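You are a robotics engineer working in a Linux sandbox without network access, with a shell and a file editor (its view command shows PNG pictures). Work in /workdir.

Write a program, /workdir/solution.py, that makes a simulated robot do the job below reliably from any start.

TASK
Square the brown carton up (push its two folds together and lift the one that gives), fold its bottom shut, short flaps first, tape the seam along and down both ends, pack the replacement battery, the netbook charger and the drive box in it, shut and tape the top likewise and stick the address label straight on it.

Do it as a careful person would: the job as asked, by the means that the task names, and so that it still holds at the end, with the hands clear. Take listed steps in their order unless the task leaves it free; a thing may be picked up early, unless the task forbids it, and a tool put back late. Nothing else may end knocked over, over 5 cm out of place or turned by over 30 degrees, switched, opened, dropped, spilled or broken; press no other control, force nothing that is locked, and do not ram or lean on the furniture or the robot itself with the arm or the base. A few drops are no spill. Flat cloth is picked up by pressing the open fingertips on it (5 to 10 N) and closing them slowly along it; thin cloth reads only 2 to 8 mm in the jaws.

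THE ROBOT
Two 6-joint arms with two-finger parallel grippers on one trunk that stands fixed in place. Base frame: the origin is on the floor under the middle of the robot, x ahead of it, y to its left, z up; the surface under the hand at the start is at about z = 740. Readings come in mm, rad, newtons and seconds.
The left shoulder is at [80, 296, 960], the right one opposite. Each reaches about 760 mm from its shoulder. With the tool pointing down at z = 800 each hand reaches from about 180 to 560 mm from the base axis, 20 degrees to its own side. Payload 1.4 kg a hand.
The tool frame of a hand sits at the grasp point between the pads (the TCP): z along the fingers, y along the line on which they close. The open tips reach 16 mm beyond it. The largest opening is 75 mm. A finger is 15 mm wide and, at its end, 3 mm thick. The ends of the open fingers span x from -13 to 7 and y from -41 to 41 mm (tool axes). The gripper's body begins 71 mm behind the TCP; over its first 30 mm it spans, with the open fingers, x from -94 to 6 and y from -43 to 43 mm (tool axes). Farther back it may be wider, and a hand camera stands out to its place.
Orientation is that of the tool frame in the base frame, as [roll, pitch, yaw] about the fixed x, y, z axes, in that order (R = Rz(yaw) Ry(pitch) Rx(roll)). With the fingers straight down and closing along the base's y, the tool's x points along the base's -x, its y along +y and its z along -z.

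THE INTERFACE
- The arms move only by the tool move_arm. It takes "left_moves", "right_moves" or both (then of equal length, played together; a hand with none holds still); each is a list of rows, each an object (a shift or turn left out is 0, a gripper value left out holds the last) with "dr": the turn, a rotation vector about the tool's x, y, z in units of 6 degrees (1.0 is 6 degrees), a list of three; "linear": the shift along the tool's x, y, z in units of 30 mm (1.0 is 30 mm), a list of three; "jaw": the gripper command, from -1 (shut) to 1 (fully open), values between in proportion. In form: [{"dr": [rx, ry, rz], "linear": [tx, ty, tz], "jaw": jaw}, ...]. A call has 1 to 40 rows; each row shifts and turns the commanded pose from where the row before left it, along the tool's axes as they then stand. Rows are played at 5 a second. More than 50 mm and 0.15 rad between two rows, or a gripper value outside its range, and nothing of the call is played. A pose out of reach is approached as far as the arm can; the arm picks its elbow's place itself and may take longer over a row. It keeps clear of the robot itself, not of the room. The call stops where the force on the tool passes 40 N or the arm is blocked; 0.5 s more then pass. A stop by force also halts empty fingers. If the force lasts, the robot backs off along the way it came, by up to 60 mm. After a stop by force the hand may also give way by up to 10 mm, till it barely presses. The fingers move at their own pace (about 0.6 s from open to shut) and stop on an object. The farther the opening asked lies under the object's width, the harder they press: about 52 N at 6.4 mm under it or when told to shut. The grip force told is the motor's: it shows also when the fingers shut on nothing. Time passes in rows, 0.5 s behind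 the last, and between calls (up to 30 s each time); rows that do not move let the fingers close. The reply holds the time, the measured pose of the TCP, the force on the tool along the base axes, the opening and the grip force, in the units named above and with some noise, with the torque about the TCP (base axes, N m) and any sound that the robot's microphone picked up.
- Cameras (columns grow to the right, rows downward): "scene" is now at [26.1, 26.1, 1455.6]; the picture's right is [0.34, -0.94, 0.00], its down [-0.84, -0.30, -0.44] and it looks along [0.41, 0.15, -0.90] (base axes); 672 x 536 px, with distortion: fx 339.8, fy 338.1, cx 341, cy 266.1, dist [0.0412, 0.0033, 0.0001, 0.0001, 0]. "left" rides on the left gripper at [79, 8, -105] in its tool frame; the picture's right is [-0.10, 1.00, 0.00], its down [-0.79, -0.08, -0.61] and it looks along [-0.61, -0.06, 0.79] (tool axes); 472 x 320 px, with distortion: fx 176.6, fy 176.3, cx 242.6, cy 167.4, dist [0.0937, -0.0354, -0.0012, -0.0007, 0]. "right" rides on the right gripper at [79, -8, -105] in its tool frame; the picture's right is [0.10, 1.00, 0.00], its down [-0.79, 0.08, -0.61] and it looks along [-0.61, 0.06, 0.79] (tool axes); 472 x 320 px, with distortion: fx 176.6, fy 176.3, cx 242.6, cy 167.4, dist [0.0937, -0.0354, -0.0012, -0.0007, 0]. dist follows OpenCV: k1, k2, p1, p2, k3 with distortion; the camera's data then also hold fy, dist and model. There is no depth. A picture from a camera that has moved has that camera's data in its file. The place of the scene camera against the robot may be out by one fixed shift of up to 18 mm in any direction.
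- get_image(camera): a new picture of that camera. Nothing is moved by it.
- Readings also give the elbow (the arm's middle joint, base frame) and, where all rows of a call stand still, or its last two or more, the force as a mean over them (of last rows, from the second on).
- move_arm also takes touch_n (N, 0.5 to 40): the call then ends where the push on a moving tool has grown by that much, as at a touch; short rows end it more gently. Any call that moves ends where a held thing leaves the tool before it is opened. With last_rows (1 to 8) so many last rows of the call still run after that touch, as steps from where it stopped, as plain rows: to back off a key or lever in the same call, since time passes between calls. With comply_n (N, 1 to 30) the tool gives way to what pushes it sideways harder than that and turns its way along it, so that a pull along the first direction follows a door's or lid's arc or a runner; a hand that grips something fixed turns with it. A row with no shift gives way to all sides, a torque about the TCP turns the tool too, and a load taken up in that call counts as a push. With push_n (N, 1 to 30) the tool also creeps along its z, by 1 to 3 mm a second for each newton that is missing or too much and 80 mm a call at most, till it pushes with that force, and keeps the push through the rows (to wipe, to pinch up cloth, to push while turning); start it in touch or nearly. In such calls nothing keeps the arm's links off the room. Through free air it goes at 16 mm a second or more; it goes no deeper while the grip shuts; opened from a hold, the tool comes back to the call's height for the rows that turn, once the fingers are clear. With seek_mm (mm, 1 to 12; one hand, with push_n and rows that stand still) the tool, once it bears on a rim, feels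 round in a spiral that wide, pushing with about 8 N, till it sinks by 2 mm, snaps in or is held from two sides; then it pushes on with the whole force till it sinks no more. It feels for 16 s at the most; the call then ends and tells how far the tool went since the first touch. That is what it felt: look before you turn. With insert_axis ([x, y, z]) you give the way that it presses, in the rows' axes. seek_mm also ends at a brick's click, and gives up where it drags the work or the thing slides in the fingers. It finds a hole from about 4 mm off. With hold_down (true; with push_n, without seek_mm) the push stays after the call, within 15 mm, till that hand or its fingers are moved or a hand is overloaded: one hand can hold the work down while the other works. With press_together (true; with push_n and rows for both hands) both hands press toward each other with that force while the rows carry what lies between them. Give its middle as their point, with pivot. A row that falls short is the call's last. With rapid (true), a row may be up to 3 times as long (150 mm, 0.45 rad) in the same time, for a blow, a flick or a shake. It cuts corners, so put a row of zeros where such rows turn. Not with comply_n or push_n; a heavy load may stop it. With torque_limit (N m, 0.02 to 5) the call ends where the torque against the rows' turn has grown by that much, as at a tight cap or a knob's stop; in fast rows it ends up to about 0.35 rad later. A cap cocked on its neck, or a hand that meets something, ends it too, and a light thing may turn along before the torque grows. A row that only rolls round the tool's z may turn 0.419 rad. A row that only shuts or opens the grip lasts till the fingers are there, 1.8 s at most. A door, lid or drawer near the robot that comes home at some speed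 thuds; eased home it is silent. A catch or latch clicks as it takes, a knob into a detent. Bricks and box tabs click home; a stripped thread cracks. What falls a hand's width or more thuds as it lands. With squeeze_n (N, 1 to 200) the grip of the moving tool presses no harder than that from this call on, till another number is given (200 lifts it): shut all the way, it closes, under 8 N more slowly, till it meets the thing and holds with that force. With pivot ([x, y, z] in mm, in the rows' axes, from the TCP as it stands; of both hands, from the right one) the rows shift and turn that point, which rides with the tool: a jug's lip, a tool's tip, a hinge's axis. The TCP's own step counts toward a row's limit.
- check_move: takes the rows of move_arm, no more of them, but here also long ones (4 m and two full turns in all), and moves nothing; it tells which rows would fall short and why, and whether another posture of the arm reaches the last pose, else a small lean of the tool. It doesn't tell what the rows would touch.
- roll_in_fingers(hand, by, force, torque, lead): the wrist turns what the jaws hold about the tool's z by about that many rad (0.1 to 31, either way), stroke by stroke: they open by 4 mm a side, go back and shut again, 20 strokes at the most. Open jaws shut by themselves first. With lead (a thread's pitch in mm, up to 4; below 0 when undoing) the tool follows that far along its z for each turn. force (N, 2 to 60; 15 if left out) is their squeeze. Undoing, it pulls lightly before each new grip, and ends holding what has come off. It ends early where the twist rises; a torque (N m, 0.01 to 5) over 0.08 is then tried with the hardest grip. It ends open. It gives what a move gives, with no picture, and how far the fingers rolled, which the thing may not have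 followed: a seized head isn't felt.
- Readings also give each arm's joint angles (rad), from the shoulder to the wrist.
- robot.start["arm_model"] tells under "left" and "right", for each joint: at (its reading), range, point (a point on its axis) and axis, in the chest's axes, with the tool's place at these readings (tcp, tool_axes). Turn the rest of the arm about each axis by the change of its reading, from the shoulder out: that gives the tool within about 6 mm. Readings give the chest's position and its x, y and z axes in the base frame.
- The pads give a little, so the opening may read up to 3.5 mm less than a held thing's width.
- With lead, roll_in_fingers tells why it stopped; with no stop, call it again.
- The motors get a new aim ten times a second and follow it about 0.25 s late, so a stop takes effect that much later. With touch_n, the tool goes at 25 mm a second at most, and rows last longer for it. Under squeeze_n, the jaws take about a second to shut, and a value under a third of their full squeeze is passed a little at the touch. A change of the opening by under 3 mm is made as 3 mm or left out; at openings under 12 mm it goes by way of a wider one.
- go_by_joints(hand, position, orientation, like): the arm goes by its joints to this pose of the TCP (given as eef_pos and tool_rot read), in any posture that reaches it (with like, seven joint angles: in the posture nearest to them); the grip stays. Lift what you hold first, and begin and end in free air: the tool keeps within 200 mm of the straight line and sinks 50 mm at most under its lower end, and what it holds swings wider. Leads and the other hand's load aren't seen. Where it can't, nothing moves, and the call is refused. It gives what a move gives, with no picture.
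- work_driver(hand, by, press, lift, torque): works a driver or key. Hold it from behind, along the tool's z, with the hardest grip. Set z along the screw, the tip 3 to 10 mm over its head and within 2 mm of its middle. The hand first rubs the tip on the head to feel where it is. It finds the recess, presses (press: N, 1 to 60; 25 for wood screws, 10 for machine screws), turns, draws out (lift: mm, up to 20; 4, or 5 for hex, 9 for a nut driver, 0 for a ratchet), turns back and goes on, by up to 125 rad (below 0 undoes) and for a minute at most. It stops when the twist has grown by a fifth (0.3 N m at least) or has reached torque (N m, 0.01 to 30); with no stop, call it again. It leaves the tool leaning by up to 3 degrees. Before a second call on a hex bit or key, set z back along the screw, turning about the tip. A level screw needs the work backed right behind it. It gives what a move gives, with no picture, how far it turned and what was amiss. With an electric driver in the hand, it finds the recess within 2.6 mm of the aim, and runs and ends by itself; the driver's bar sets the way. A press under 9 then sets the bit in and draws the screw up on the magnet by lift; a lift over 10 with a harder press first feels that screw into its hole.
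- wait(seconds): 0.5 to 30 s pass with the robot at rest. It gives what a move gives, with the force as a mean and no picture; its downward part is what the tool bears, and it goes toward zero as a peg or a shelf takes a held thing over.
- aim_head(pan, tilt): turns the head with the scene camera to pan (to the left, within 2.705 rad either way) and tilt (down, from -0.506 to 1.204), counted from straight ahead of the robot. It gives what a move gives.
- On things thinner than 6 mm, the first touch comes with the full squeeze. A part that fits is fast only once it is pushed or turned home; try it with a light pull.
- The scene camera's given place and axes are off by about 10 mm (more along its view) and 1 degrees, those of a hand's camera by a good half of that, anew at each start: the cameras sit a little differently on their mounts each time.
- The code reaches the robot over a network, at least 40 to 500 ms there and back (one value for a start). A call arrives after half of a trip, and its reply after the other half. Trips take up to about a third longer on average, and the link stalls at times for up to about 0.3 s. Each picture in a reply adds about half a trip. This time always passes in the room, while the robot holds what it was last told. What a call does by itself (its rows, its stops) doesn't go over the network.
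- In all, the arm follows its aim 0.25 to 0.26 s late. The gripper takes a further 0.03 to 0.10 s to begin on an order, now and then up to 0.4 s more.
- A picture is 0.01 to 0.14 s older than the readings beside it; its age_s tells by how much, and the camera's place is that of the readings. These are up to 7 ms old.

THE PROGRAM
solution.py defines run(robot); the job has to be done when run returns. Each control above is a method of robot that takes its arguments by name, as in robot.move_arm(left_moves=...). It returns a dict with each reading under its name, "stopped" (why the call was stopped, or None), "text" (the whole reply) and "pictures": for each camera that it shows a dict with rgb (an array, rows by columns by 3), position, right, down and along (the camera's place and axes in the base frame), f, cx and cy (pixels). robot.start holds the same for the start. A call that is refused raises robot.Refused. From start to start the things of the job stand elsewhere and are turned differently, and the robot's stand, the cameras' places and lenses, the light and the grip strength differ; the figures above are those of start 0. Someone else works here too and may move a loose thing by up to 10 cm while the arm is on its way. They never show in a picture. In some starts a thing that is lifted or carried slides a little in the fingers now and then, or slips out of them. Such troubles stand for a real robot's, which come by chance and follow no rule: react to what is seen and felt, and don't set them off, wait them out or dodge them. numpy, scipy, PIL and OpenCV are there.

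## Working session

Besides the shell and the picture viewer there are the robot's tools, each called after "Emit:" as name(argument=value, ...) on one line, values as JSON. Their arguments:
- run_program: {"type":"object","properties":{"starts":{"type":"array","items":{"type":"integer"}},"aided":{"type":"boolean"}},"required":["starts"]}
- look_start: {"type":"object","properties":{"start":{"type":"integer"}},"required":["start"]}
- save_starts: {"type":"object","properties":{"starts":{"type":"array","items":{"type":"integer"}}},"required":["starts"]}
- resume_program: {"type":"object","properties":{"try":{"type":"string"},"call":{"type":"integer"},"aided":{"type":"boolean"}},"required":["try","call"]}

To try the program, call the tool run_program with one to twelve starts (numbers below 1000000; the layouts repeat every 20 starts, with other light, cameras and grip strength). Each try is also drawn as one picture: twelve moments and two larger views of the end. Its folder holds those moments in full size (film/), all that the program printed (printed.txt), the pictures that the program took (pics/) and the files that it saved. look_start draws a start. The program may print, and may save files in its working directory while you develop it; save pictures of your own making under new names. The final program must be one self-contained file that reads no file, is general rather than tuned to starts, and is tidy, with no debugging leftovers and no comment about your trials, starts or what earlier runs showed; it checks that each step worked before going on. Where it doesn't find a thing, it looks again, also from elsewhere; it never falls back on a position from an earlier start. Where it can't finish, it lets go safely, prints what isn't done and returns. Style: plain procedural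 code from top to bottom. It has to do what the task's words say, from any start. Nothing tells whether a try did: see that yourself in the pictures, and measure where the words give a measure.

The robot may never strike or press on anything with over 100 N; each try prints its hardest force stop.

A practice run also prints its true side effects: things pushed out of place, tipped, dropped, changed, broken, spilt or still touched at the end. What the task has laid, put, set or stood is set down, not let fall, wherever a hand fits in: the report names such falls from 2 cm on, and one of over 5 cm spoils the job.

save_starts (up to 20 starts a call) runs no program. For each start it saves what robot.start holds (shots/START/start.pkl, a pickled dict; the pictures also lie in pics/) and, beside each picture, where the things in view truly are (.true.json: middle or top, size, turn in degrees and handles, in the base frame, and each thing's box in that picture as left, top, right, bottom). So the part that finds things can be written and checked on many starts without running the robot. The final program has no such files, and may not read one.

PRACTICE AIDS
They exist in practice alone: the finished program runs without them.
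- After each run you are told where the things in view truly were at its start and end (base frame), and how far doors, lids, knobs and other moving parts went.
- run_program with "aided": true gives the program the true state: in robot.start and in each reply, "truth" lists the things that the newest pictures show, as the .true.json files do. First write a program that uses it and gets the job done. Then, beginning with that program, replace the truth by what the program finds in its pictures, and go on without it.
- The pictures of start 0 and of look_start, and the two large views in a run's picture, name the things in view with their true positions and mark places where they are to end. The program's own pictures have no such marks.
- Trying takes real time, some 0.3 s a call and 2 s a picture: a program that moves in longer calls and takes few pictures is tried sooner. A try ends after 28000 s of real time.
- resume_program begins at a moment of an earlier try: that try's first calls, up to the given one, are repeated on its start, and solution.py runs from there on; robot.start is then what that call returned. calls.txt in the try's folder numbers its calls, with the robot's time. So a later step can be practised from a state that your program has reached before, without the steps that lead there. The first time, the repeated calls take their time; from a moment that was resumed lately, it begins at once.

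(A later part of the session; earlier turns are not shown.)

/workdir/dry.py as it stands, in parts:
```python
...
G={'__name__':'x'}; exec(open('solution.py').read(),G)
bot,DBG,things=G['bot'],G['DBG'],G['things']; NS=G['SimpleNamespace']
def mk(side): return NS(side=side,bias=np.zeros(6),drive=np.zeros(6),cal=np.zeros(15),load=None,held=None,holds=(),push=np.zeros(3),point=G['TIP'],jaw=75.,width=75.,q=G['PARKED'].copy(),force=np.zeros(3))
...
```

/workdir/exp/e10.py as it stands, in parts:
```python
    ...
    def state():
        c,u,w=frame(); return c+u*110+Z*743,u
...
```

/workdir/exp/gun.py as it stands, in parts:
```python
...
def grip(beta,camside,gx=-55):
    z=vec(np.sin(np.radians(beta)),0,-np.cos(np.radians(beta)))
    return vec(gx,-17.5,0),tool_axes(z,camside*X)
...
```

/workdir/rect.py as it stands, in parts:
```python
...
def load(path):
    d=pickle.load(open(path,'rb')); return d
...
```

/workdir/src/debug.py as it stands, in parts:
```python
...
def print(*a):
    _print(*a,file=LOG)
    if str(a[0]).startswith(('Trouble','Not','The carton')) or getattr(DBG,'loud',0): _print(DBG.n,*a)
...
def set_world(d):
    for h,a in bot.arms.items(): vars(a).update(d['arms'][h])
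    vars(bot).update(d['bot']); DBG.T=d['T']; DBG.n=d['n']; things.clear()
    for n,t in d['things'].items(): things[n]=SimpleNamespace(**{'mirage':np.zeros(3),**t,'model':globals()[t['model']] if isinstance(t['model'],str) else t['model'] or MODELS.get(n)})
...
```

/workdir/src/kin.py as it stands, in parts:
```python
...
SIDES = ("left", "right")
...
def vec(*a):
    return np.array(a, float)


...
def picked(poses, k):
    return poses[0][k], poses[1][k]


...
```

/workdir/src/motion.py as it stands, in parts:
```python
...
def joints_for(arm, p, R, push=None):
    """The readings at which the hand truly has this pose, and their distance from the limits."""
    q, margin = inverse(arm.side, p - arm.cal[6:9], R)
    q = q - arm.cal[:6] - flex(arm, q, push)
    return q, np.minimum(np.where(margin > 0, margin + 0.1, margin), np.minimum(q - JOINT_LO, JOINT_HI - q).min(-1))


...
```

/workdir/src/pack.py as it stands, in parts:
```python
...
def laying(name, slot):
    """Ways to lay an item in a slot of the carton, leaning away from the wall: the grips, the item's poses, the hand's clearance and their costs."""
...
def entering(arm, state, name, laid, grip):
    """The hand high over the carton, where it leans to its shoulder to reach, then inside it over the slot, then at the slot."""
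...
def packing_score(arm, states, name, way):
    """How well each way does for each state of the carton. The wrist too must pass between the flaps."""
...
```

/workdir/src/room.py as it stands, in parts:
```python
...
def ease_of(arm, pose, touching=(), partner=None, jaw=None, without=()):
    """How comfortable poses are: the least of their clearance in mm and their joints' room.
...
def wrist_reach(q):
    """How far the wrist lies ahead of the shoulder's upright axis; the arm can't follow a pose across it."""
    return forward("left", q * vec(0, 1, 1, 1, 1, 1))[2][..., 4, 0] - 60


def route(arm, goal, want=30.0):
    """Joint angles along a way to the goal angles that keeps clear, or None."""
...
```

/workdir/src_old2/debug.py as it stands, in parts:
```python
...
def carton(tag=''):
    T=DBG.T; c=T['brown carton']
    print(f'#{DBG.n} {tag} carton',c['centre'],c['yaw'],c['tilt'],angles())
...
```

```bash
cd /workdir && cat src/pack.py && grep -n -B8 -A6 "no free way" runs/090_start40/log.txt runs/090_start45/log.txt | cut -c1-200
```

```text
# ---------------------------------------------------------------- packing
# All three items lie on the carton's floor, where the short flaps can be folded down over them.

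SLOTS = {"battery": vec(0, 32), "charger": vec(58, -13), "drive box": vec(-50, -18)}
FLOOR = 7.5


def laying(name, slot):
    """Ways to lay an item in a slot of the carton, leaning away from the wall: the grips, the item's poses, the hand's clearance and their costs."""
    half = MODELS[name][0][2]
    grips = item_grips(name, range(-30, 31, 6), range(-21, 22, 7) if name == "battery" else range(-27, 28, 9))
    k, about_turn, lean = grid_of(range(len(grips[0])), (0, 180), (15,) if name == "battery" else range(0, 26, 5)).astype(int).T
    grips = picked(grips, k)
    laid = np.r_[slot, FLOOR] + Z * half[1] * np.sin(np.radians(lean))[:, None], turn(X, lean * np.sign(slot[1])) @ turn(Z, about_turn)
    balls = balls_at(within(laid, grips), hand_balls(2 * half[1] + 8)[SHANK])
    gap = ((vec(110, 70) - np.abs(balls[..., :2])).min(-1) - balls[..., 3] + 7 * (SHANK < 12)).min(1)
    cost = np.abs(grips[0][:, 0] + 8 * grips[1][:, 0, 2]) / 20 + lean / 20
    keep = gap > 4
    return picked(grips, keep), picked(laid, keep), gap[keep], cost[keep]


def entering(arm, state, name, laid, grip):
    """The hand high over the carton, where it leans to its shoulder to reach, then inside it over the slot, then at the slot."""
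    outward = unit((state[..., :3] - vec(80, 296 if arm.side == "left" else -296, 0)) * vec(1, 1, 0))
    origin, axes = placed(state, (laid[0] * vec(0.5, 0.5, 0), laid[1]))
    axes = turn(np.cross(outward, Z), 18.0) @ axes
    over = origin + Z * (182 + np.abs(axes[..., 2, :]) @ (MODELS[name][0][2] * vec(1, 1, 0)))[..., None], axes
    inside = laid[0] * vec(1, 0.7, 1) + Z * 60, laid[1]
    return [within(pose, grip) for pose in (over, placed(state, inside), placed(state, laid))]


def packing_score(arm, states, name, way):
    """How well each way does for each state of the carton. The wrist too must pass between the flaps."""
    grips, laid, gap, cost = way
    poses = entering(arm, states[:, None], name, laid, grips)
    ease = np.min([ease_of(arm, pose, (), NOBODY, 60, ITEMS + ("carton",)) for pose in poses], axis=0)
    wrist = body(arm, joints_for(arm, *poses[-1])[0], holds=())[..., 20:24, :]
    origin, axes = frame_of(states[:, None])
    wrist[..., :3] = (wrist[..., :3] - origin[..., None, :]) @ axes
    inside = (vec(110, 70) - np.abs(wrist[..., :2])).min(-1)
    wrist_gap = (corner_gap(inside, wrist[..., 2] - 164) - wrist[..., 3]).min(-1) + 6
    return np.minimum(np.minimum(ease + 4, 14), np.minimum(gap, wrist_gap)) - cost


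def packing_plan(states):
    """For each state of the carton, how well the left hand can pack it, and how the slots are then mirrored."""
    mirrors = grid_of((1, -1), (1, -1))
    scores = np.array([np.min([packing_score(bot.arms["left"], states, name, laying(name, slot * mirror)).max(1) for name, slot in SLOTS.items()], axis=0)
                       for mirror in mirrors])
    return scores.max(0), mirrors[scores.argmax(0)]


def packing_place():
    """Where the upright carton can be packed and its short flaps folded."""
    states = grid_of(range(320, 401, 20), range(0, 121, 20), np.arange(30, 83, 7.5))
    footprint = balls_of([part(Z * 40, (113, 73, 40), CARD)])
    clear, in_way = room_for(states, footprint)
    ease = np.min([3 * packing_plan(states + shift)[0] for shift in (vec(0, 5, -3), vec(5, -5, 3))] + [
        folding_ease(states, 94), clear - 15, on_table(placed_balls(states, footprint)).min(1)], axis=0)
    return states[np.argmax(np.minimum(ease, 15) - 3 * in_way - apart(states, facing(states, bot.work)) / 40)]


def packing_grips(state):
    """For each item, the grips by which the left hand can best pack it."""
    mirror, grips = packing_plan(state[None])[1][0], {}
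    for name, slot in SLOTS.items():
        way = laying(name, slot * mirror)
        grips[name] = picked(way[0], np.argsort(-packing_score(bot.arms["left"], state[None], name, way)[0])[:10])
    return grips


def snug(arm, pose, way):
    """Push the battery that the hand has just laid against the wall, with shut fingers that swing about the wrist."""
    wrist = pose[0] + pose[1] @ vec(-44, 0, -167)
    start, end = [(wrist + swing @ (pose[0] - wrist) + Z * 3, swing @ pose[1]) for swing in turn(np.cross(Z, way), vec(15, 2.5))]
    set_jaw(arm, 0)
    go(arm, *raised(start, 30), step=6)
    settle(arm); brief(arm,'s0')
    go(arm, *start, step=6, learn=False); brief(arm,'s1')
    press(arm, line(start, end, 4) + [end] * 2, way * 2); brief(arm,'s2')
    press(arm, line(end, raised(start, 25), 6), np.zeros(3))


def pack_item(name, slot):
    """Put an item in its slot. Tells whether it is there."""
    carton, way = things["carton"], laying(name, slot)
    scores = {side: packing_score(arm, carton.state[None, :3], name, way)[0] for side, arm in bot.arms.items()}
    reachable = {side: scores[side] + np.minimum(grip_ease(arm, name, things[name].state[None], way[0])[0] - 6, 0) * 2 for side, arm in bot.arms.items()}
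    arm = bot.arms[max(SIDES, key=lambda side: reachable[side].max())]
    print('pack',name,slot,arm.side,[v.max().round() for v in (*scores.values(),*reachable.values())])
    enough = min(scores["left"].max() - 1.5, 6)
    if reachable[arm.side].max() < enough:
        move_item(name, swept(carton.state, carton.state, (130, 100, 30)), picked(way[0], scores["left"] > enough), items_after(name))
        return False
    grip, laid = (picked(poses, reachable[arm.side].argmax()) for poses in way[:2])
    park(other(arm))
    if not take_item(arm, name, grip):
        return False
    go(arm, *raised(arm.goal, 45), step=10)
    locate("carton")
    reach(arm, entering(arm, carton.state[:3], name, laid, grip)[0])
    grip = grip_seen(arm, name, grip, (arm.side,))
    above, inside, end = entering(arm, carton.state[:3], name, laid, grip)
    go(arm, *above, step=8)
    go(arm, *inside, step=9)
    settle(arm)
    axes = frame_of(carton.state)[1]
    for _ in range(3):
        go(arm, *raised(end, 26), step=6)
        settle(arm)
        go(arm, *raised(end, 2), step=6, learn=False)
        brief(arm); nearest(arm)
        if lag(arm) < 9:
            break
        end = end[0] + 4 * axes[:, :2] @ np.sign(slot), end[1]
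    set_down(arm, end, 2 * MODELS[name][0][2][1] + 11)
    go(arm, *backed(end, 34), step=5, learn=False)
    settle(arm, within=4)
    if name == "battery":
        snug(arm, end, axes[:, 1] * np.sign(slot[1]))
    go(arm, *inside, step=8)
    go(arm, *above, step=12)
    laidshow(arm,name)
    return True


def pack():
    carton = things["carton"]
    if packing_plan(carton.state[None, :3])[0][0] < 4:
        drag(packing_place())
    mirror = packing_plan(carton.state[None, :3])[1][0]
    for name, slot in SLOTS.items():
        if name in things and not any(pack_item(name, slot * mirror) for _ in range(5)):
            raise Trouble("the %s could not be packed" % name)
runs/090_start40/log.txt-246-   s1 l p [382.2  73.2 775. ] err [ 5.5 -2.4  5.1] [-0.5 -1.6 -0.1] felt [-0.7 -0.6 -1.4] F [-1.  1.  5.] w 0.0
runs/090_start40/log.txt-247-   s2 l p [417.1  65.9 775.8] err [ 8.4 -1.5  2.5] [-0.7 -1.8  0.4] felt [0.7 0.3 0.6] F [ 5. -2. -3.] w 0.0
runs/090_start40/log.txt-248-#613 out c [404.  81. 787.] 78.0 n [  0   0 100] btf:-3 lw:87
runs/090_start40/log.txt-249-   true in carton [-1.5 59.1 16. ] -357.6404171365661 0
runs/090_start40/log.txt-250-pack charger [-58. -13.] left [np.float64(7.0), np.float64(9.0), np.float64(7.0), np.float64(-514.0)]
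runs/090_start40/log.txt-251-   fit charger left 0.65 [360.7 456.8 182.4]
runs/090_start40/log.txt-252-take charger left 39.8
runs/090_start40/log.txt-253-   fit carton scene 0.63 0.62 0.64 [399.5  80.3 257.5  94.    0.   -4.5   0.4  -5.6  -3.3]
runs/090_start40/log.txt:254:Trouble: the left arm finds no free way
runs/090_start40/log.txt-255-   in hand charger ('left',) [0.9] [-1.8  0.   1.9  0.1 -2.  -0.1]
runs/090_start40/log.txt-256-   fit charger left 0.67 [359.  457.  184.1]
runs/090_start40/log.txt-257-#634  charger true [361.0, 449.0, 754.0] 3.0 0 mine [359.  457.  184.1]
runs/090_start40/log.txt-258-   fit leaflet scene 0.58 [703.2 209.4 -87. ]
runs/090_start40/log.txt-259-pack charger [-58. -13.] left [np.float64(7.0), np.float64(9.0), np.float64(7.0), np.float64(-512.0)]
runs/090_start40/log.txt-260-   fit charger left 0.66 [358.6 456.9 183.9]
--
runs/090_start45/log.txt-234-     near b10/p6:4 b9/p7:5 b10/p7:5 b19/p2:6
runs/090_start45/log.txt-235-   s0 l p [372.9  68.9 801.2] err [ 0.1 -1.6 -0.1] [ 0.1 -0.2 -0.1] felt [-0.  0.  0.] F [-3.  3.  0.] w 0.0
runs/090_start45/log.txt-236-   s1 l p [373.7  69.4 773.7] err [ 0.9 -1.1  2.4] [-0.4 -0.3 -0.4] felt [ 0.  -0.2 -1. ] F [-1.  0.  3.] w 0.0
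runs/090_start45/log.txt-237-   s2 l p [413.6  56.9 780.1] err [ 8.1 -4.1  4.9] [-1.6 -1.5  0.8] felt [ 1.   0.5 -0.2] F [ 5. -3. -3.] w 0.0
runs/090_start45/log.txt-238-#586 out c [390.  72. 787.] 78.0 n [  0   0 100] lw:87
runs/090_start45/log.txt-239-   true in carton [ 1.6 48.9 16. ] -355.78070278433813 0
runs/090_start45/log.txt-240-pack charger [-58. -13.] left [np.float64(9.0), np.float64(9.0), np.float64(9.0), np.float64(-441.0)]
runs/090_start45/log.txt-241-take charger left 39.6
runs/090_start45/log.txt:242:Trouble: the left arm finds no free way
runs/090_start45/log.txt-243-   in hand charger ('left',) [1.] [ 1.5 -0.2 -0.8 -0.1 -1.3 -0.1]
runs/090_start45/log.txt-244-#614  charger true [551.0, 329.0, 754.0] 93.0 0 mine [562.2 337.1  92.8]
runs/090_start45/log.txt-245-   fit leaflet scene 0.65 [773.5 119.9 -90. ]
runs/090_start45/log.txt-246-pack charger [-58. -13.] left [np.float64(6.0), np.float64(9.0), np.float64(6.0), np.float64(-446.0)]
runs/090_start45/log.txt-247-take charger left 39.6
runs/090_start45/log.txt-248-   in hand charger ('left',) [1.] [ 1.   0.  -1.7 -0.  -4.3 -0. ]
```

```bash
cd /workdir && cat src/debug.py exp/k4.py exp/whole.py; sed -n 1,60p dry.py
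```

```text
import pickle,os,copy,time
np.set_printoptions(precision=1,suppress=True,linewidth=170)
DBG=SimpleNamespace(T={},n=0,aid=False)
NAMES={'battery':'replacement battery','charger':'netbook charger','drive box':'drive box','feeder':'label feeder','gun':'red tape gun','leaflet':'carton leaflet','carton':'brown carton'}
_call=call
_print=print
LOG=open('log.txt','a',buffering=1)
def print(*a):
    _print(*a,file=LOG)
    if str(a[0]).startswith(('Trouble','Not','The carton')) or getattr(DBG,'loud',0): _print(DBG.n,*a)
def steps_from(k,last=99):
    for i,(name,step) in list(enumerate(STEPS))[k:last+1]:
        print('=====',i,name,'t',bot.reply.get('clock'))
        if not attempt(step): return print('Not done',i,name)
        cshow('done',DBG.aid); checkpoint(str(i+1))
    print('The carton is done')
def whole(robot):
    connect(robot); DBG.aid='truth' in robot.start
    for t in robot.start.get('truth') or []: DBG.T[t['name']]=t
    survey(); errs(); print(bot.table,{n:t.state.round() for n,t in things.items()}); checkpoint('survey'); steps_from(0)
def call(name,**args):
    r=_call(name,**args); DBG.n+=1
    for t in r.get('truth') or []: DBG.T[t['name']]=t
    for k in r:
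        if k not in bot.robot.start and 'allow a turn' not in k and 'mean' not in k and 'hardest' not in k and k not in('taken','stops so far') and 'stopped in' not in k: print(f'  [{DBG.n}] {k}: {str(r[k])[:160]}')
    if r.get('stopped'): print(f'  [{DBG.n}] STOP',r['stopped'][:200])
    return r
def world(): return dict(arms={h:dict(vars(a)) for h,a in bot.arms.items()},T=DBG.T,n=DBG.n,bot={k:v for k,v in vars(bot).items() if k not in('robot','reply','arms','labelling')},
    things={n:{**vars(t),'model':t.model.__name__ if callable(t.model) else None if t.model is MODELS.get(n) else t.model} for n,t in things.items()})
def set_world(d):
    for h,a in bot.arms.items(): vars(a).update(d['arms'][h])
    vars(bot).update(d['bot']); DBG.T=d['T']; DBG.n=d['n']; things.clear()
    for n,t in d['things'].items(): things[n]=SimpleNamespace(**{'mirage':np.zeros(3),**t,'model':globals()[t['model']] if isinstance(t['model'],str) else t['model'] or MODELS.get(n)})
def keep(r,cam,tag):
    p=r['pictures'][cam]; cv2.imwrite(tag+'.png',p['rgb'][:,:,::-1]); pickle.dump(dict(p=p,truth=r.get('truth'),**world()),open(tag+'.pkl','wb'))
def snap(cam,tag): keep(call('get_image',camera=cam),cam,tag)
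_view_from=view_from
def view_from(reply,camera):
    if bot.robot and 'stopped' in reply: keep(reply,camera,'v%03d_%s'%(DBG.n,camera))
    return _view_from(reply,camera)
def checkpoint(name,**extra):
    pickle.dump(dict(extra=extra,**world()),open(f'ck_{name}.pkl','wb')); print(f'== checkpoint {name} call {DBG.n}')
def restore(robot,path):
    L,R=connect(robot); d=pickle.load(open('/workdir/runs/'+path+'.pkl','rb')); set_world(d); take_readings(robot.start)
    return L,R,d['extra']
def angles(): return ' '.join('%s:%d'%(''.join(w[0] for w in n.split()[2:]),t['now']) for n,t in sorted(DBG.T.items()) if 'now' in t and abs(t['now'])>2.5 and not n.endswith(('back wall','right wall')) and not ('bottom' in n and t['now']>88))
def cpose():
    T=DBG.T; f=np.array(T['brown carton']['centre']); b=T['brown carton back wall']; n=-unit(b['axis']); v=f-np.array(b['centre']); v=unit(v-n*(v@n))
    return (f+np.array(b['centre']))/2, np.column_stack([np.cross(v,n),v,n])
def cshow(tag='',fresh=False):
    if fresh: call('get_image',camera='scene')
    if 'brown carton' not in DBG.T: return print(f'#{DBG.n} {tag}')
    c,C=cpose(); t=DBG.T['brown carton']; print(f'#{DBG.n} {tag} c',c.round(),t['yaw'],'n',(C[:,2]*100).round().astype(int),angles())
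def tshow(name,tag=''):
    t=DBG.T.get(NAMES[name],{}); print(f'#{DBG.n} {tag} {name} true',t.get('centre'),t.get('yaw'),t.get('tilt'),'mine',things[name].state if name in things else None)
def brief(arm,tag=''):
    p,R=pose_of(arm)
    print(f'   {tag} {arm.side[0]} p',p,'err',p-arm.goal[0],np.degrees(rotvec(R@arm.goal[1].T)),'felt',felt(arm),'F',arm.force.round(),'w',arm.width)
def errs():
    print('  ',*['%s%s'%(n[:3],vec(*(t.state[:2]-DBG.T[NAMES[n]]['centre'][:2]),(t.state[2]-DBG.T[NAMES[n]]['yaw']+90)%180-90).round()) for n,t in things.items() if NAMES.get(n) in DBG.T])
def flapshow(arm):
    call('get_image',camera=arm.side); p,R=pose_of(arm); T=DBG.T
    k='brown carton back bottom flap' if things['carton'].state[3]>120 else min(('brown carton back top flap','brown carton front top flap'),key=lambda n:size(T[n]['centre']-p))
    print('   jaw',arm.jaw,arm.width,'flap in tool',((T[k]['centre']-p)@R).round(),'err',(p-arm.goal[0]).round(),angles())
def heldshow():
    if not DBG.aid: return
    m=DBG.held.model(DBG.held.state[3:]); A=m[0][1]; o=m[0][0]+Z*TABLE-A@vec(35.4,9,29.4); t=DBG.T.get('red tape gun',{}); print('      centre',o+A@vec(0,0,29),'true',t.get('centre'),'z',A[:,2]*100,'roller',o+A@ROLLER,{k:v for k,v in t.items() if k not in('name','box','centre','size')})
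def nearest(arm,name='carton'):
    b=body(arm,arm.q,arm.width,()); g=np.array([box_gap(b,p) for p in parts_of(things[name])]); print('     near',*['b%d/p%d:%d'%(k%g.shape[1],k//g.shape[1],g.flat[k]) for k in np.argsort(g,None)[:4]])
def lshow():
    if 'address label' in DBG.T: print('     label',{k:v for k,v in DBG.T['address label'].items() if k not in('name','box')})
def watch(arm,target,tag,far=230,way=None):
    R=tools((0,20,40,60,75),30,30); mp,ma=MOUNT[arm.side]; ray=R@(ma@unit(vec(0,-.3,1))); p=target-ray*far-R@mp
    e=np.minimum(ease_of(arm,(p,R)),25)+(0 if way is None else 20*ray@unit(way)); k=e.argmax(); travel(arm,(p[k],R[k])); call('wait',seconds=.5); snap(arm.side,tag)
def laidshow(arm,name):
    snap(arm.side,'laid_'+name[:3])
    if DBG.aid: cshow('out'); t=DBG.T[NAMES[name]]; o,F=frame_of(things['carton'].state); print('   true in carton',(t['centre']-o)@F,t['yaw']-things['carton'].state[2],t.get('tilt'))
LEADS=open('leads.txt','a',buffering=1)
def leadlog(arms,reply):
    for arm in arms:
        aim=arm.aim
        p,R=forward(arm.side,arm.q)[:2]; dr=np.degrees(size(rotvec(R.T@aim[1]))); dp=aim[0]-p
        if size(dp)>60 or reply['stopped']: _print(DBG.n,arm.side[0],'dr %.1f dp %.0f'%(dr,size(dp)),dp.round(),np.degrees(inverse(arm.side,*aim)[0]-arm.q),'F',arm.force.round(),'STOP' if reply['stopped'] else '',file=LEADS)
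def auto(robot,count=99,aid=True):
    import glob
    connect(robot); q=np.r_[bot.arms['left'].q,bot.arms['right'].q]; best=(9,None)
    for f in sorted(glob.glob('/workdir/runs/*/ck_*.pkl')):
        if f.split('/')[3]<'081': continue
        d=pickle.load(open(f,'rb')); e=np.abs(np.r_[d['arms']['left']['q'],d['arms']['right']['q']]-q).max()
        if e<=best[0]: best=e,f
    path=best[1][14:-4]; print('resuming',path,best[0]); restore(robot,path); DBG.aid='truth' in robot.start
    k=path.split('ck_')[1]; k=0 if k=='survey' else int(k); steps_from(k,k+count-1)
def run(robot): auto(robot,1)
def run(robot): whole(robot)
"""dry-run solution.py without the simulator: arms go exactly to their goals, every look confirms the belief. usage: dry.py [layout]"""
import sys,pickle,glob,numpy as np,time
G={'__name__':'x'}; exec(open('solution.py').read(),G)
bot,DBG,things=G['bot'],G['DBG'],G['things']; NS=G['SimpleNamespace']
def mk(side): return NS(side=side,bias=np.zeros(6),drive=np.zeros(6),cal=np.zeros(15),load=None,held=None,holds=(),push=np.zeros(3),point=G['TIP'],jaw=75.,width=75.,q=G['PARKED'].copy(),force=np.zeros(3))
def call(name,**a): DBG.n+=1; bot.reply={'stopped':None,'heard':'rip'}; return bot.reply
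def follow(*moves,**k):
    DBG.n+=1; n=max(len(m[1]) for m in moves); wm,wg,wa,wt=99,99,99,99; bot.heard='rip'
    for i in range(n):
        for arm,path,*push in moves:
            if push: arm.push=np.array(push[0],float)
            arm.goal=path[min(i,len(path)-1)]; arm.q,m=G['joints_for'](arm,*arm.goal); wm=min(wm,np.degrees(m)); arm.aim=arm.goal; arm.width=max(arm.jaw,3)
        B=[G['body'](a,a.q) for a in bot.arms.values()]
        wa=min(wa,G['ball_gap'](*B).min()); wg=min(wg,*[G['trunk_gap'](a,a.q) for a in bot.arms.values()])
        wt=min([wt]+[G['thing_gap'](np.vstack(B),things[t]).min() for t in ('leaflet','feeder') if t in things])
    if wm<-4 or wg<3 or wa<22 or wt<3:
        f=sys._getframe(1); names=[]
        while f and len(names)<3: names.append(f.f_code.co_name); f=f.f_back
        print(f'   !! {DBG.n} {names} {[m[0].side[0] for m in moves]} margin {wm:.0f} trunk {wg:.0f} arms {wa:.0f} fixed {wt:.0f}',np.degrees(moves[0][0].q).round() if wm<2 else '')
def set_jaw(arm,w,**k): arm.jaw=w; arm.width=max(w,sys._getframe(1).f_locals.get('widths',[0 if sys._getframe(1).f_code.co_name=='take_label' else 3])[0])
def restore(robot,path):
    d=pickle.load(open('/workdir/runs/'+path+'.pkl','rb')); bot.arms={s:mk(s) for s in G['SIDES']}; G['set_world'](d)
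    return bot.arms['left'],bot.arms['right'],d['extra']
def connect(robot):
    bot.arms={s:mk(s) for s in G['SIDES']}
    for a in bot.arms.values(): a.goal=a.aim=G['pose_of'](a)
    return bot.arms['left'],bot.arms['right']
def survey():
    exec(open('layouts.py').read(),G); G['glob']=glob; assert G['layout'](int(sys.argv[1]))
nop=lambda *a,**k:None
G.update(felt=lambda a:a.push+1e-3,call=call,follow=follow,restore=restore,set_jaw=set_jaw,connect=connect,survey=survey,look=nop,refit=lambda *a:0.7,grip_seen=lambda a,n,g,c:g,
  **{n:nop for n in 'snap checkpoint brief cshow settle tshow flapshow heldshow errs views lshow nearest laidshow'.split()})
if 'DRY' in G: G['DRY'](G)
DBG.dry=1; G['print']=print; bot.robot=NS(Refused=KeyboardInterrupt,start={}); bot.reply={}; t=time.time(); G['run'](bot.robot); print('dry end, calls',DBG.n,'cpu %.0f'%(time.time()-t))
```

```bash
cd /workdir && export OMP_NUM_THREADS=1 OPENBLAS_NUM_THREADS=1 && ls runs/090_start40/v62* runs/090_start45/v60* runs/090_start45/v59*; cat > t75.py <<'E'
import sys,pickle,glob,numpy as np,time
exec(open('dry.py').read().split("DBG.dry=1")[0])
globals().update({k:v for k,v in G.items() if k not in('print','__name__')})
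for f in sys.argv[1:]:
    d=pickle.load(open(f,'rb')); bot.arms={s:mk(s) for s in SIDES}; set_world(d)
    arm=bot.arms['left']; carton=things['carton']; name='charger'; print(f,carton.state,arm.held and arm.held.name,np.degrees(arm.q))
    way=laying(name,vec(-58,-13)); k=[i for i in range(len(way[0][0])) if np.allclose(way[0][0][i],arm.held.grip[0]) and np.allclose(way[0][1][i],arm.held.grip[1])]
    sc=packing_score(arm,carton.state[None,:3],name,way)[0]; k=max(k,key=lambda i:sc[i])
    pose=entering(arm,carton.state[:3],name,picked(way[1],k),arm.held.grip)[0]; goal,m=joints_for(arm,*pose)
    print(np.degrees(goal),np.degrees(m),ease_of(arm,pose),ease_of(arm,arm.goal),wrist_reach(goal),wrist_reach(arm.q)); t=time.time(); r=route(arm,goal); print(r is not None,time.time()-t)
E
```

```text
runs/090_start40/v624_scene.pkl
runs/090_start40/v624_scene.png
runs/090_start40/v627_left.pkl
runs/090_start40/v627_left.png
runs/090_start45/v594_left.pkl
runs/090_start45/v594_left.png
runs/090_start45/v603_scene.pkl
runs/090_start45/v603_scene.png
runs/090_start45/v606_left.pkl
runs/090_start45/v606_left.png
```

```bash
cd /workdir && export OMP_NUM_THREADS=1 OPENBLAS_NUM_THREADS=1 && python t75.py runs/090_start40/v624_scene.pkl runs/090_start45/v603_scene.pkl
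```

```text
runs/090_start40/v624_scene.pkl [392.4  85.2 255.6  94.   -0.7  -7.4   0.7  -5.1  -3.4] charger [-31.8  12.9 135.5   3.2  75.1 -24.6]
[ 36.1  12.6  97.6  62.8 117.9 116.2] 1.7654946216876157 2.6482419325314237 35.67584375583815 337.06375495540556 293.81013276134985
True 0.016228914260864258
runs/090_start45/v603_scene.pkl [390.5  80.2 253.8  94.    1.5  -0.2   1.1  -2.3  -3.9] charger [ -9.7  65.4  42.8  78.6  59.4 -96.7]
[ 36.9  13.   97.4  65.7 118.2 114.9] 3.1002315379335315 4.650347306900297 14.426854511790678 334.89685387817246 502.82925171853253
True 0.019980430603027344
```

```bash
cd /workdir && grep -n "def inverse" -A42 src/kin.py; grep -n "JOINT_LO\b" src/kin.py | head -3; cat src/tip.py
```

```text
103:def inverse(side, p, R):
104-    """Joint angles for a TCP pose and their least distance from a limit in rad (negative: out of reach)."""
105-    s = 1 if side == "left" else -1
106-    wx, wy, wz = np.moveaxis(p - R @ vec(44, 0, 166.3) - vec(60, 300 * s, 960), -1, 0)
107-    yaw = np.arctan2(wy, wx)
108-    H = about(2, -yaw) @ R @ TOOL0.T
109-    pitch = np.arctan2(-H[..., 2, 0], H[..., 0, 0])
110-    swing = np.arcsin(np.clip(H[..., 1, 0], -1, 1))
111-    K = back(about(1, pitch) @ about(2, swing)) @ H
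112-    roll = np.arctan2(K[..., 2, 1], K[..., 1, 1])
113-    r, h = np.hypot(wx, wy) - 20 - 74 * np.cos(pitch), wz + 74 * np.sin(pitch)
114-    a, b, d = 264.0, np.hypot(245, 60), np.hypot(r, h)
115-    bend = np.arccos(np.clip((d * d - a * a - b * b) / (2 * a * b), -1, 1))
116-    q2 = np.arctan2(r, h) - np.arctan2(b * np.sin(bend), a + b * np.cos(bend))
117-    q3 = bend + np.arctan2(60, 245)
118-    q = np.stack([-s * yaw, q2, q3, wrap(pitch - q2 - q3 + np.pi / 2), np.pi / 2 + s * swing, -s * roll], -1)
119-    return q, np.minimum(np.minimum(q - JOINT_LO, JOINT_HI - q).min(-1), (a + b - d) / 100)
14:JOINT_LO = np.array([-2.583, -1.536, 0.035, -1.536, 0.035, -2.059])
119:    return q, np.minimum(np.minimum(q - JOINT_LO, JOINT_HI - q).min(-1), (a + b - d) / 100)

# ---------------------------------------------------------------- tipping the carton on its side
# It tips toward +y of its frame. One hand pushes high up; the other first blocks its foot and then lets it down its fingers.


def tipped(angle, y, z):
    """A point of the carton, measured from the edge on which it turns, when it has tipped by an angle."""
    return Y * HALF[1] + turn(-X, angle) @ vec(0, y, z)


def pushing(angle):
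    return tipped(angle, -2 * HALF[1] - 3, 142)


def catching(angle):
    return tipped(angle, np.interp(angle, [0, 18, 24, 36, 50], [6, 6, 11, 22, 4]), np.interp(angle, [18, 34, 50], [24, 120, 134]))


def tipped_carton(angle):
    return [part(tipped(angle, -HALF[1], 82), (113, 73, 82), CARD, axes=turn(-X, angle))]


def tipping_arms(state):
    """The arm that pushes and the one that catches."""
    return list(bot.arms.values())[::-1 if frame_of(state)[1][1, 1] > 0 else 1]


def tipping_tools(state):
    pusher, catcher = tipping_arms(state)
    pushes = [(tipped_carton(angle), pushing(angle)) for angle in (0, 18, 42, 42, 42)]
    catches = [(tipped_carton(angle), point) for angle, point in (
        (0, catching(0)), (18, catching(18)), (40, catching(50)), (0, catching(85)), (0, catching(85) + Y * 55))]
    return best_pair(ranked_tools(pusher, state, pushes, Y - Z), ranked_tools(catcher, state, catches, -Y - Z * 0.7, tools((45, 52, 60), 15)))


def tipping_space():
    return balls_of([part((0, 82, 30), (113, 155, 30), CARD), part((0, 290, 15), (45, 55, 15), CARD)], 40)


def on_its_side(state):
    return state[..., :3] + frame_of(state)[1][..., 1] * (HALF[1] + FLAP + HALF[2])


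def tipping_place(now):
    """A state near the carton's from which it can be tipped, and then taken by its flap."""
    states = now[:3] + np.vstack([grid_of(range(-160, 41, 20), range(-180, 181, 20), np.arange(-30, 31, 10) + half) for half in (0, 180)])
    cost = apart(states, facing(states, now)) / 25 + 4 * (apart(states, facing(states, now)) > 1)
    clear, in_way = room_for(states, tipping_space())
    ease = np.min([clear - 8, room_for((states + facing(states, now)) / 2, balls_of([part(Z * 30, (113, 73, 30), CARD)], 60))[0],
                   on_table(placed_balls(states, balls_of([part(Y * 82, (113, 155, 1), CARD)], 400))).min(1) - 8], axis=0)
    states, cost, ease, in_way = (a[ease > 0] for a in (states, cost, ease, in_way))
    fork = [least_ease(arm, on_its_side(states), fork_poses(side, 94)[::3], 58) for arm in bot.arms.values() for side in (1, -1)]
    score = np.minimum(np.minimum(ease, np.max(fork, axis=0) - 5), 15) - cost - 3 * in_way
    best = np.argsort(-score)[:14]
    k=best[np.argmax([score[k] + min(tipping_tools(states[k])[0], 14) for k in best])]; print('tipping',states[k],'score %.0f way %d tools %.0f'%(score[k],in_way[k],tipping_tools(states[k])[0]))
    return states[best[np.argmax([score[k] + min(tipping_tools(states[k])[0], 14) for k in best])]]


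def tip_over():
    """Slide the upturned carton to where there is room, and lay it on its side."""
    carton = things["carton"]
    if carton.model is lying:
        return
    for trial in range(5):
        state = tipping_place(carton.state)
        goal = facing(carton.state, state)
        if apart(goal, carton.state) > 1 and trial < 3:
            clear(np.vstack([swept(carton.state, goal, (113, 73, 30)), placed_balls(state, tipping_space())]))
            trailing = 25 * unit(carton.state[:2] - goal[:2] + 1e-6) @ frame_of(goal)[1][:2, :2]
            slide("carton", goal, [vec(*trailing, 164)], 75, 4)
            continue
        state = facing(state, carton.state)
        clear(placed_balls(state, tipping_space()))
        hands = list(zip(tipping_arms(state), tipping_tools(state)[1], (pushing, catching)))
        for (arm, R, point), off in zip(hands, (-22, 22)):
            arm.jaw = 0
            reach(arm, placed(state, tip_pose(point(0) + Y * off, R)))
        if still_there("carton"):
            break
    else:
        raise Trouble("the carton does not stay in its place")
    (pusher, pusher_R, _), (catcher, catcher_R, _) = hands
    checkpoint('t'); print([(R[:,2].round(1),R[:,0].round(1)) for _,R,_ in hands])
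    go(catcher, *tip_path(state, catcher_R, [catching(0)])[0], step=6)
    go(pusher, *tip_path(state, pusher_R, [pushing(0) - Y * 5])[0], step=6)
    settle(pusher, catcher)
    for a, b in ((0, 18), (18, 34), (34, 43)):
        angles = np.arange(a, b, 1.5) + 1.5
        follow((pusher, tip_path(state, pusher_R, map(pushing, angles))),
               (catcher, tip_path(state, catcher_R, map(catching, np.interp(angles, [0, 30, 40], [0, 30, 50])))), learn=False)
        cshow('tip%d'%b,DBG.aid); brief(pusher); brief(catcher)
    follow((catcher, tip_path(state, catcher_R, map(catching, np.arange(52, 86, 2.5)))), learn=False)
    cshow('low',DBG.aid); brief(catcher)
    follow((catcher, tip_path(state, catcher_R, [catching(85) * vec(1, 1, 0) + vec(0, y, 6) for y in range(4, 61, 4)])), learn=False)
    cshow('out',DBG.aid); brief(catcher)
    new_thing("carton", *on_its_side(state), 94, 0, 0, 0, 0, 0, model=lying)
    follow(*[(arm, line(arm.goal, raised(backed(arm.goal, 30), 30))) for arm in (pusher, catcher)])
    if not has_changed(carton):
        raise Trouble("the carton did not tip over")
```

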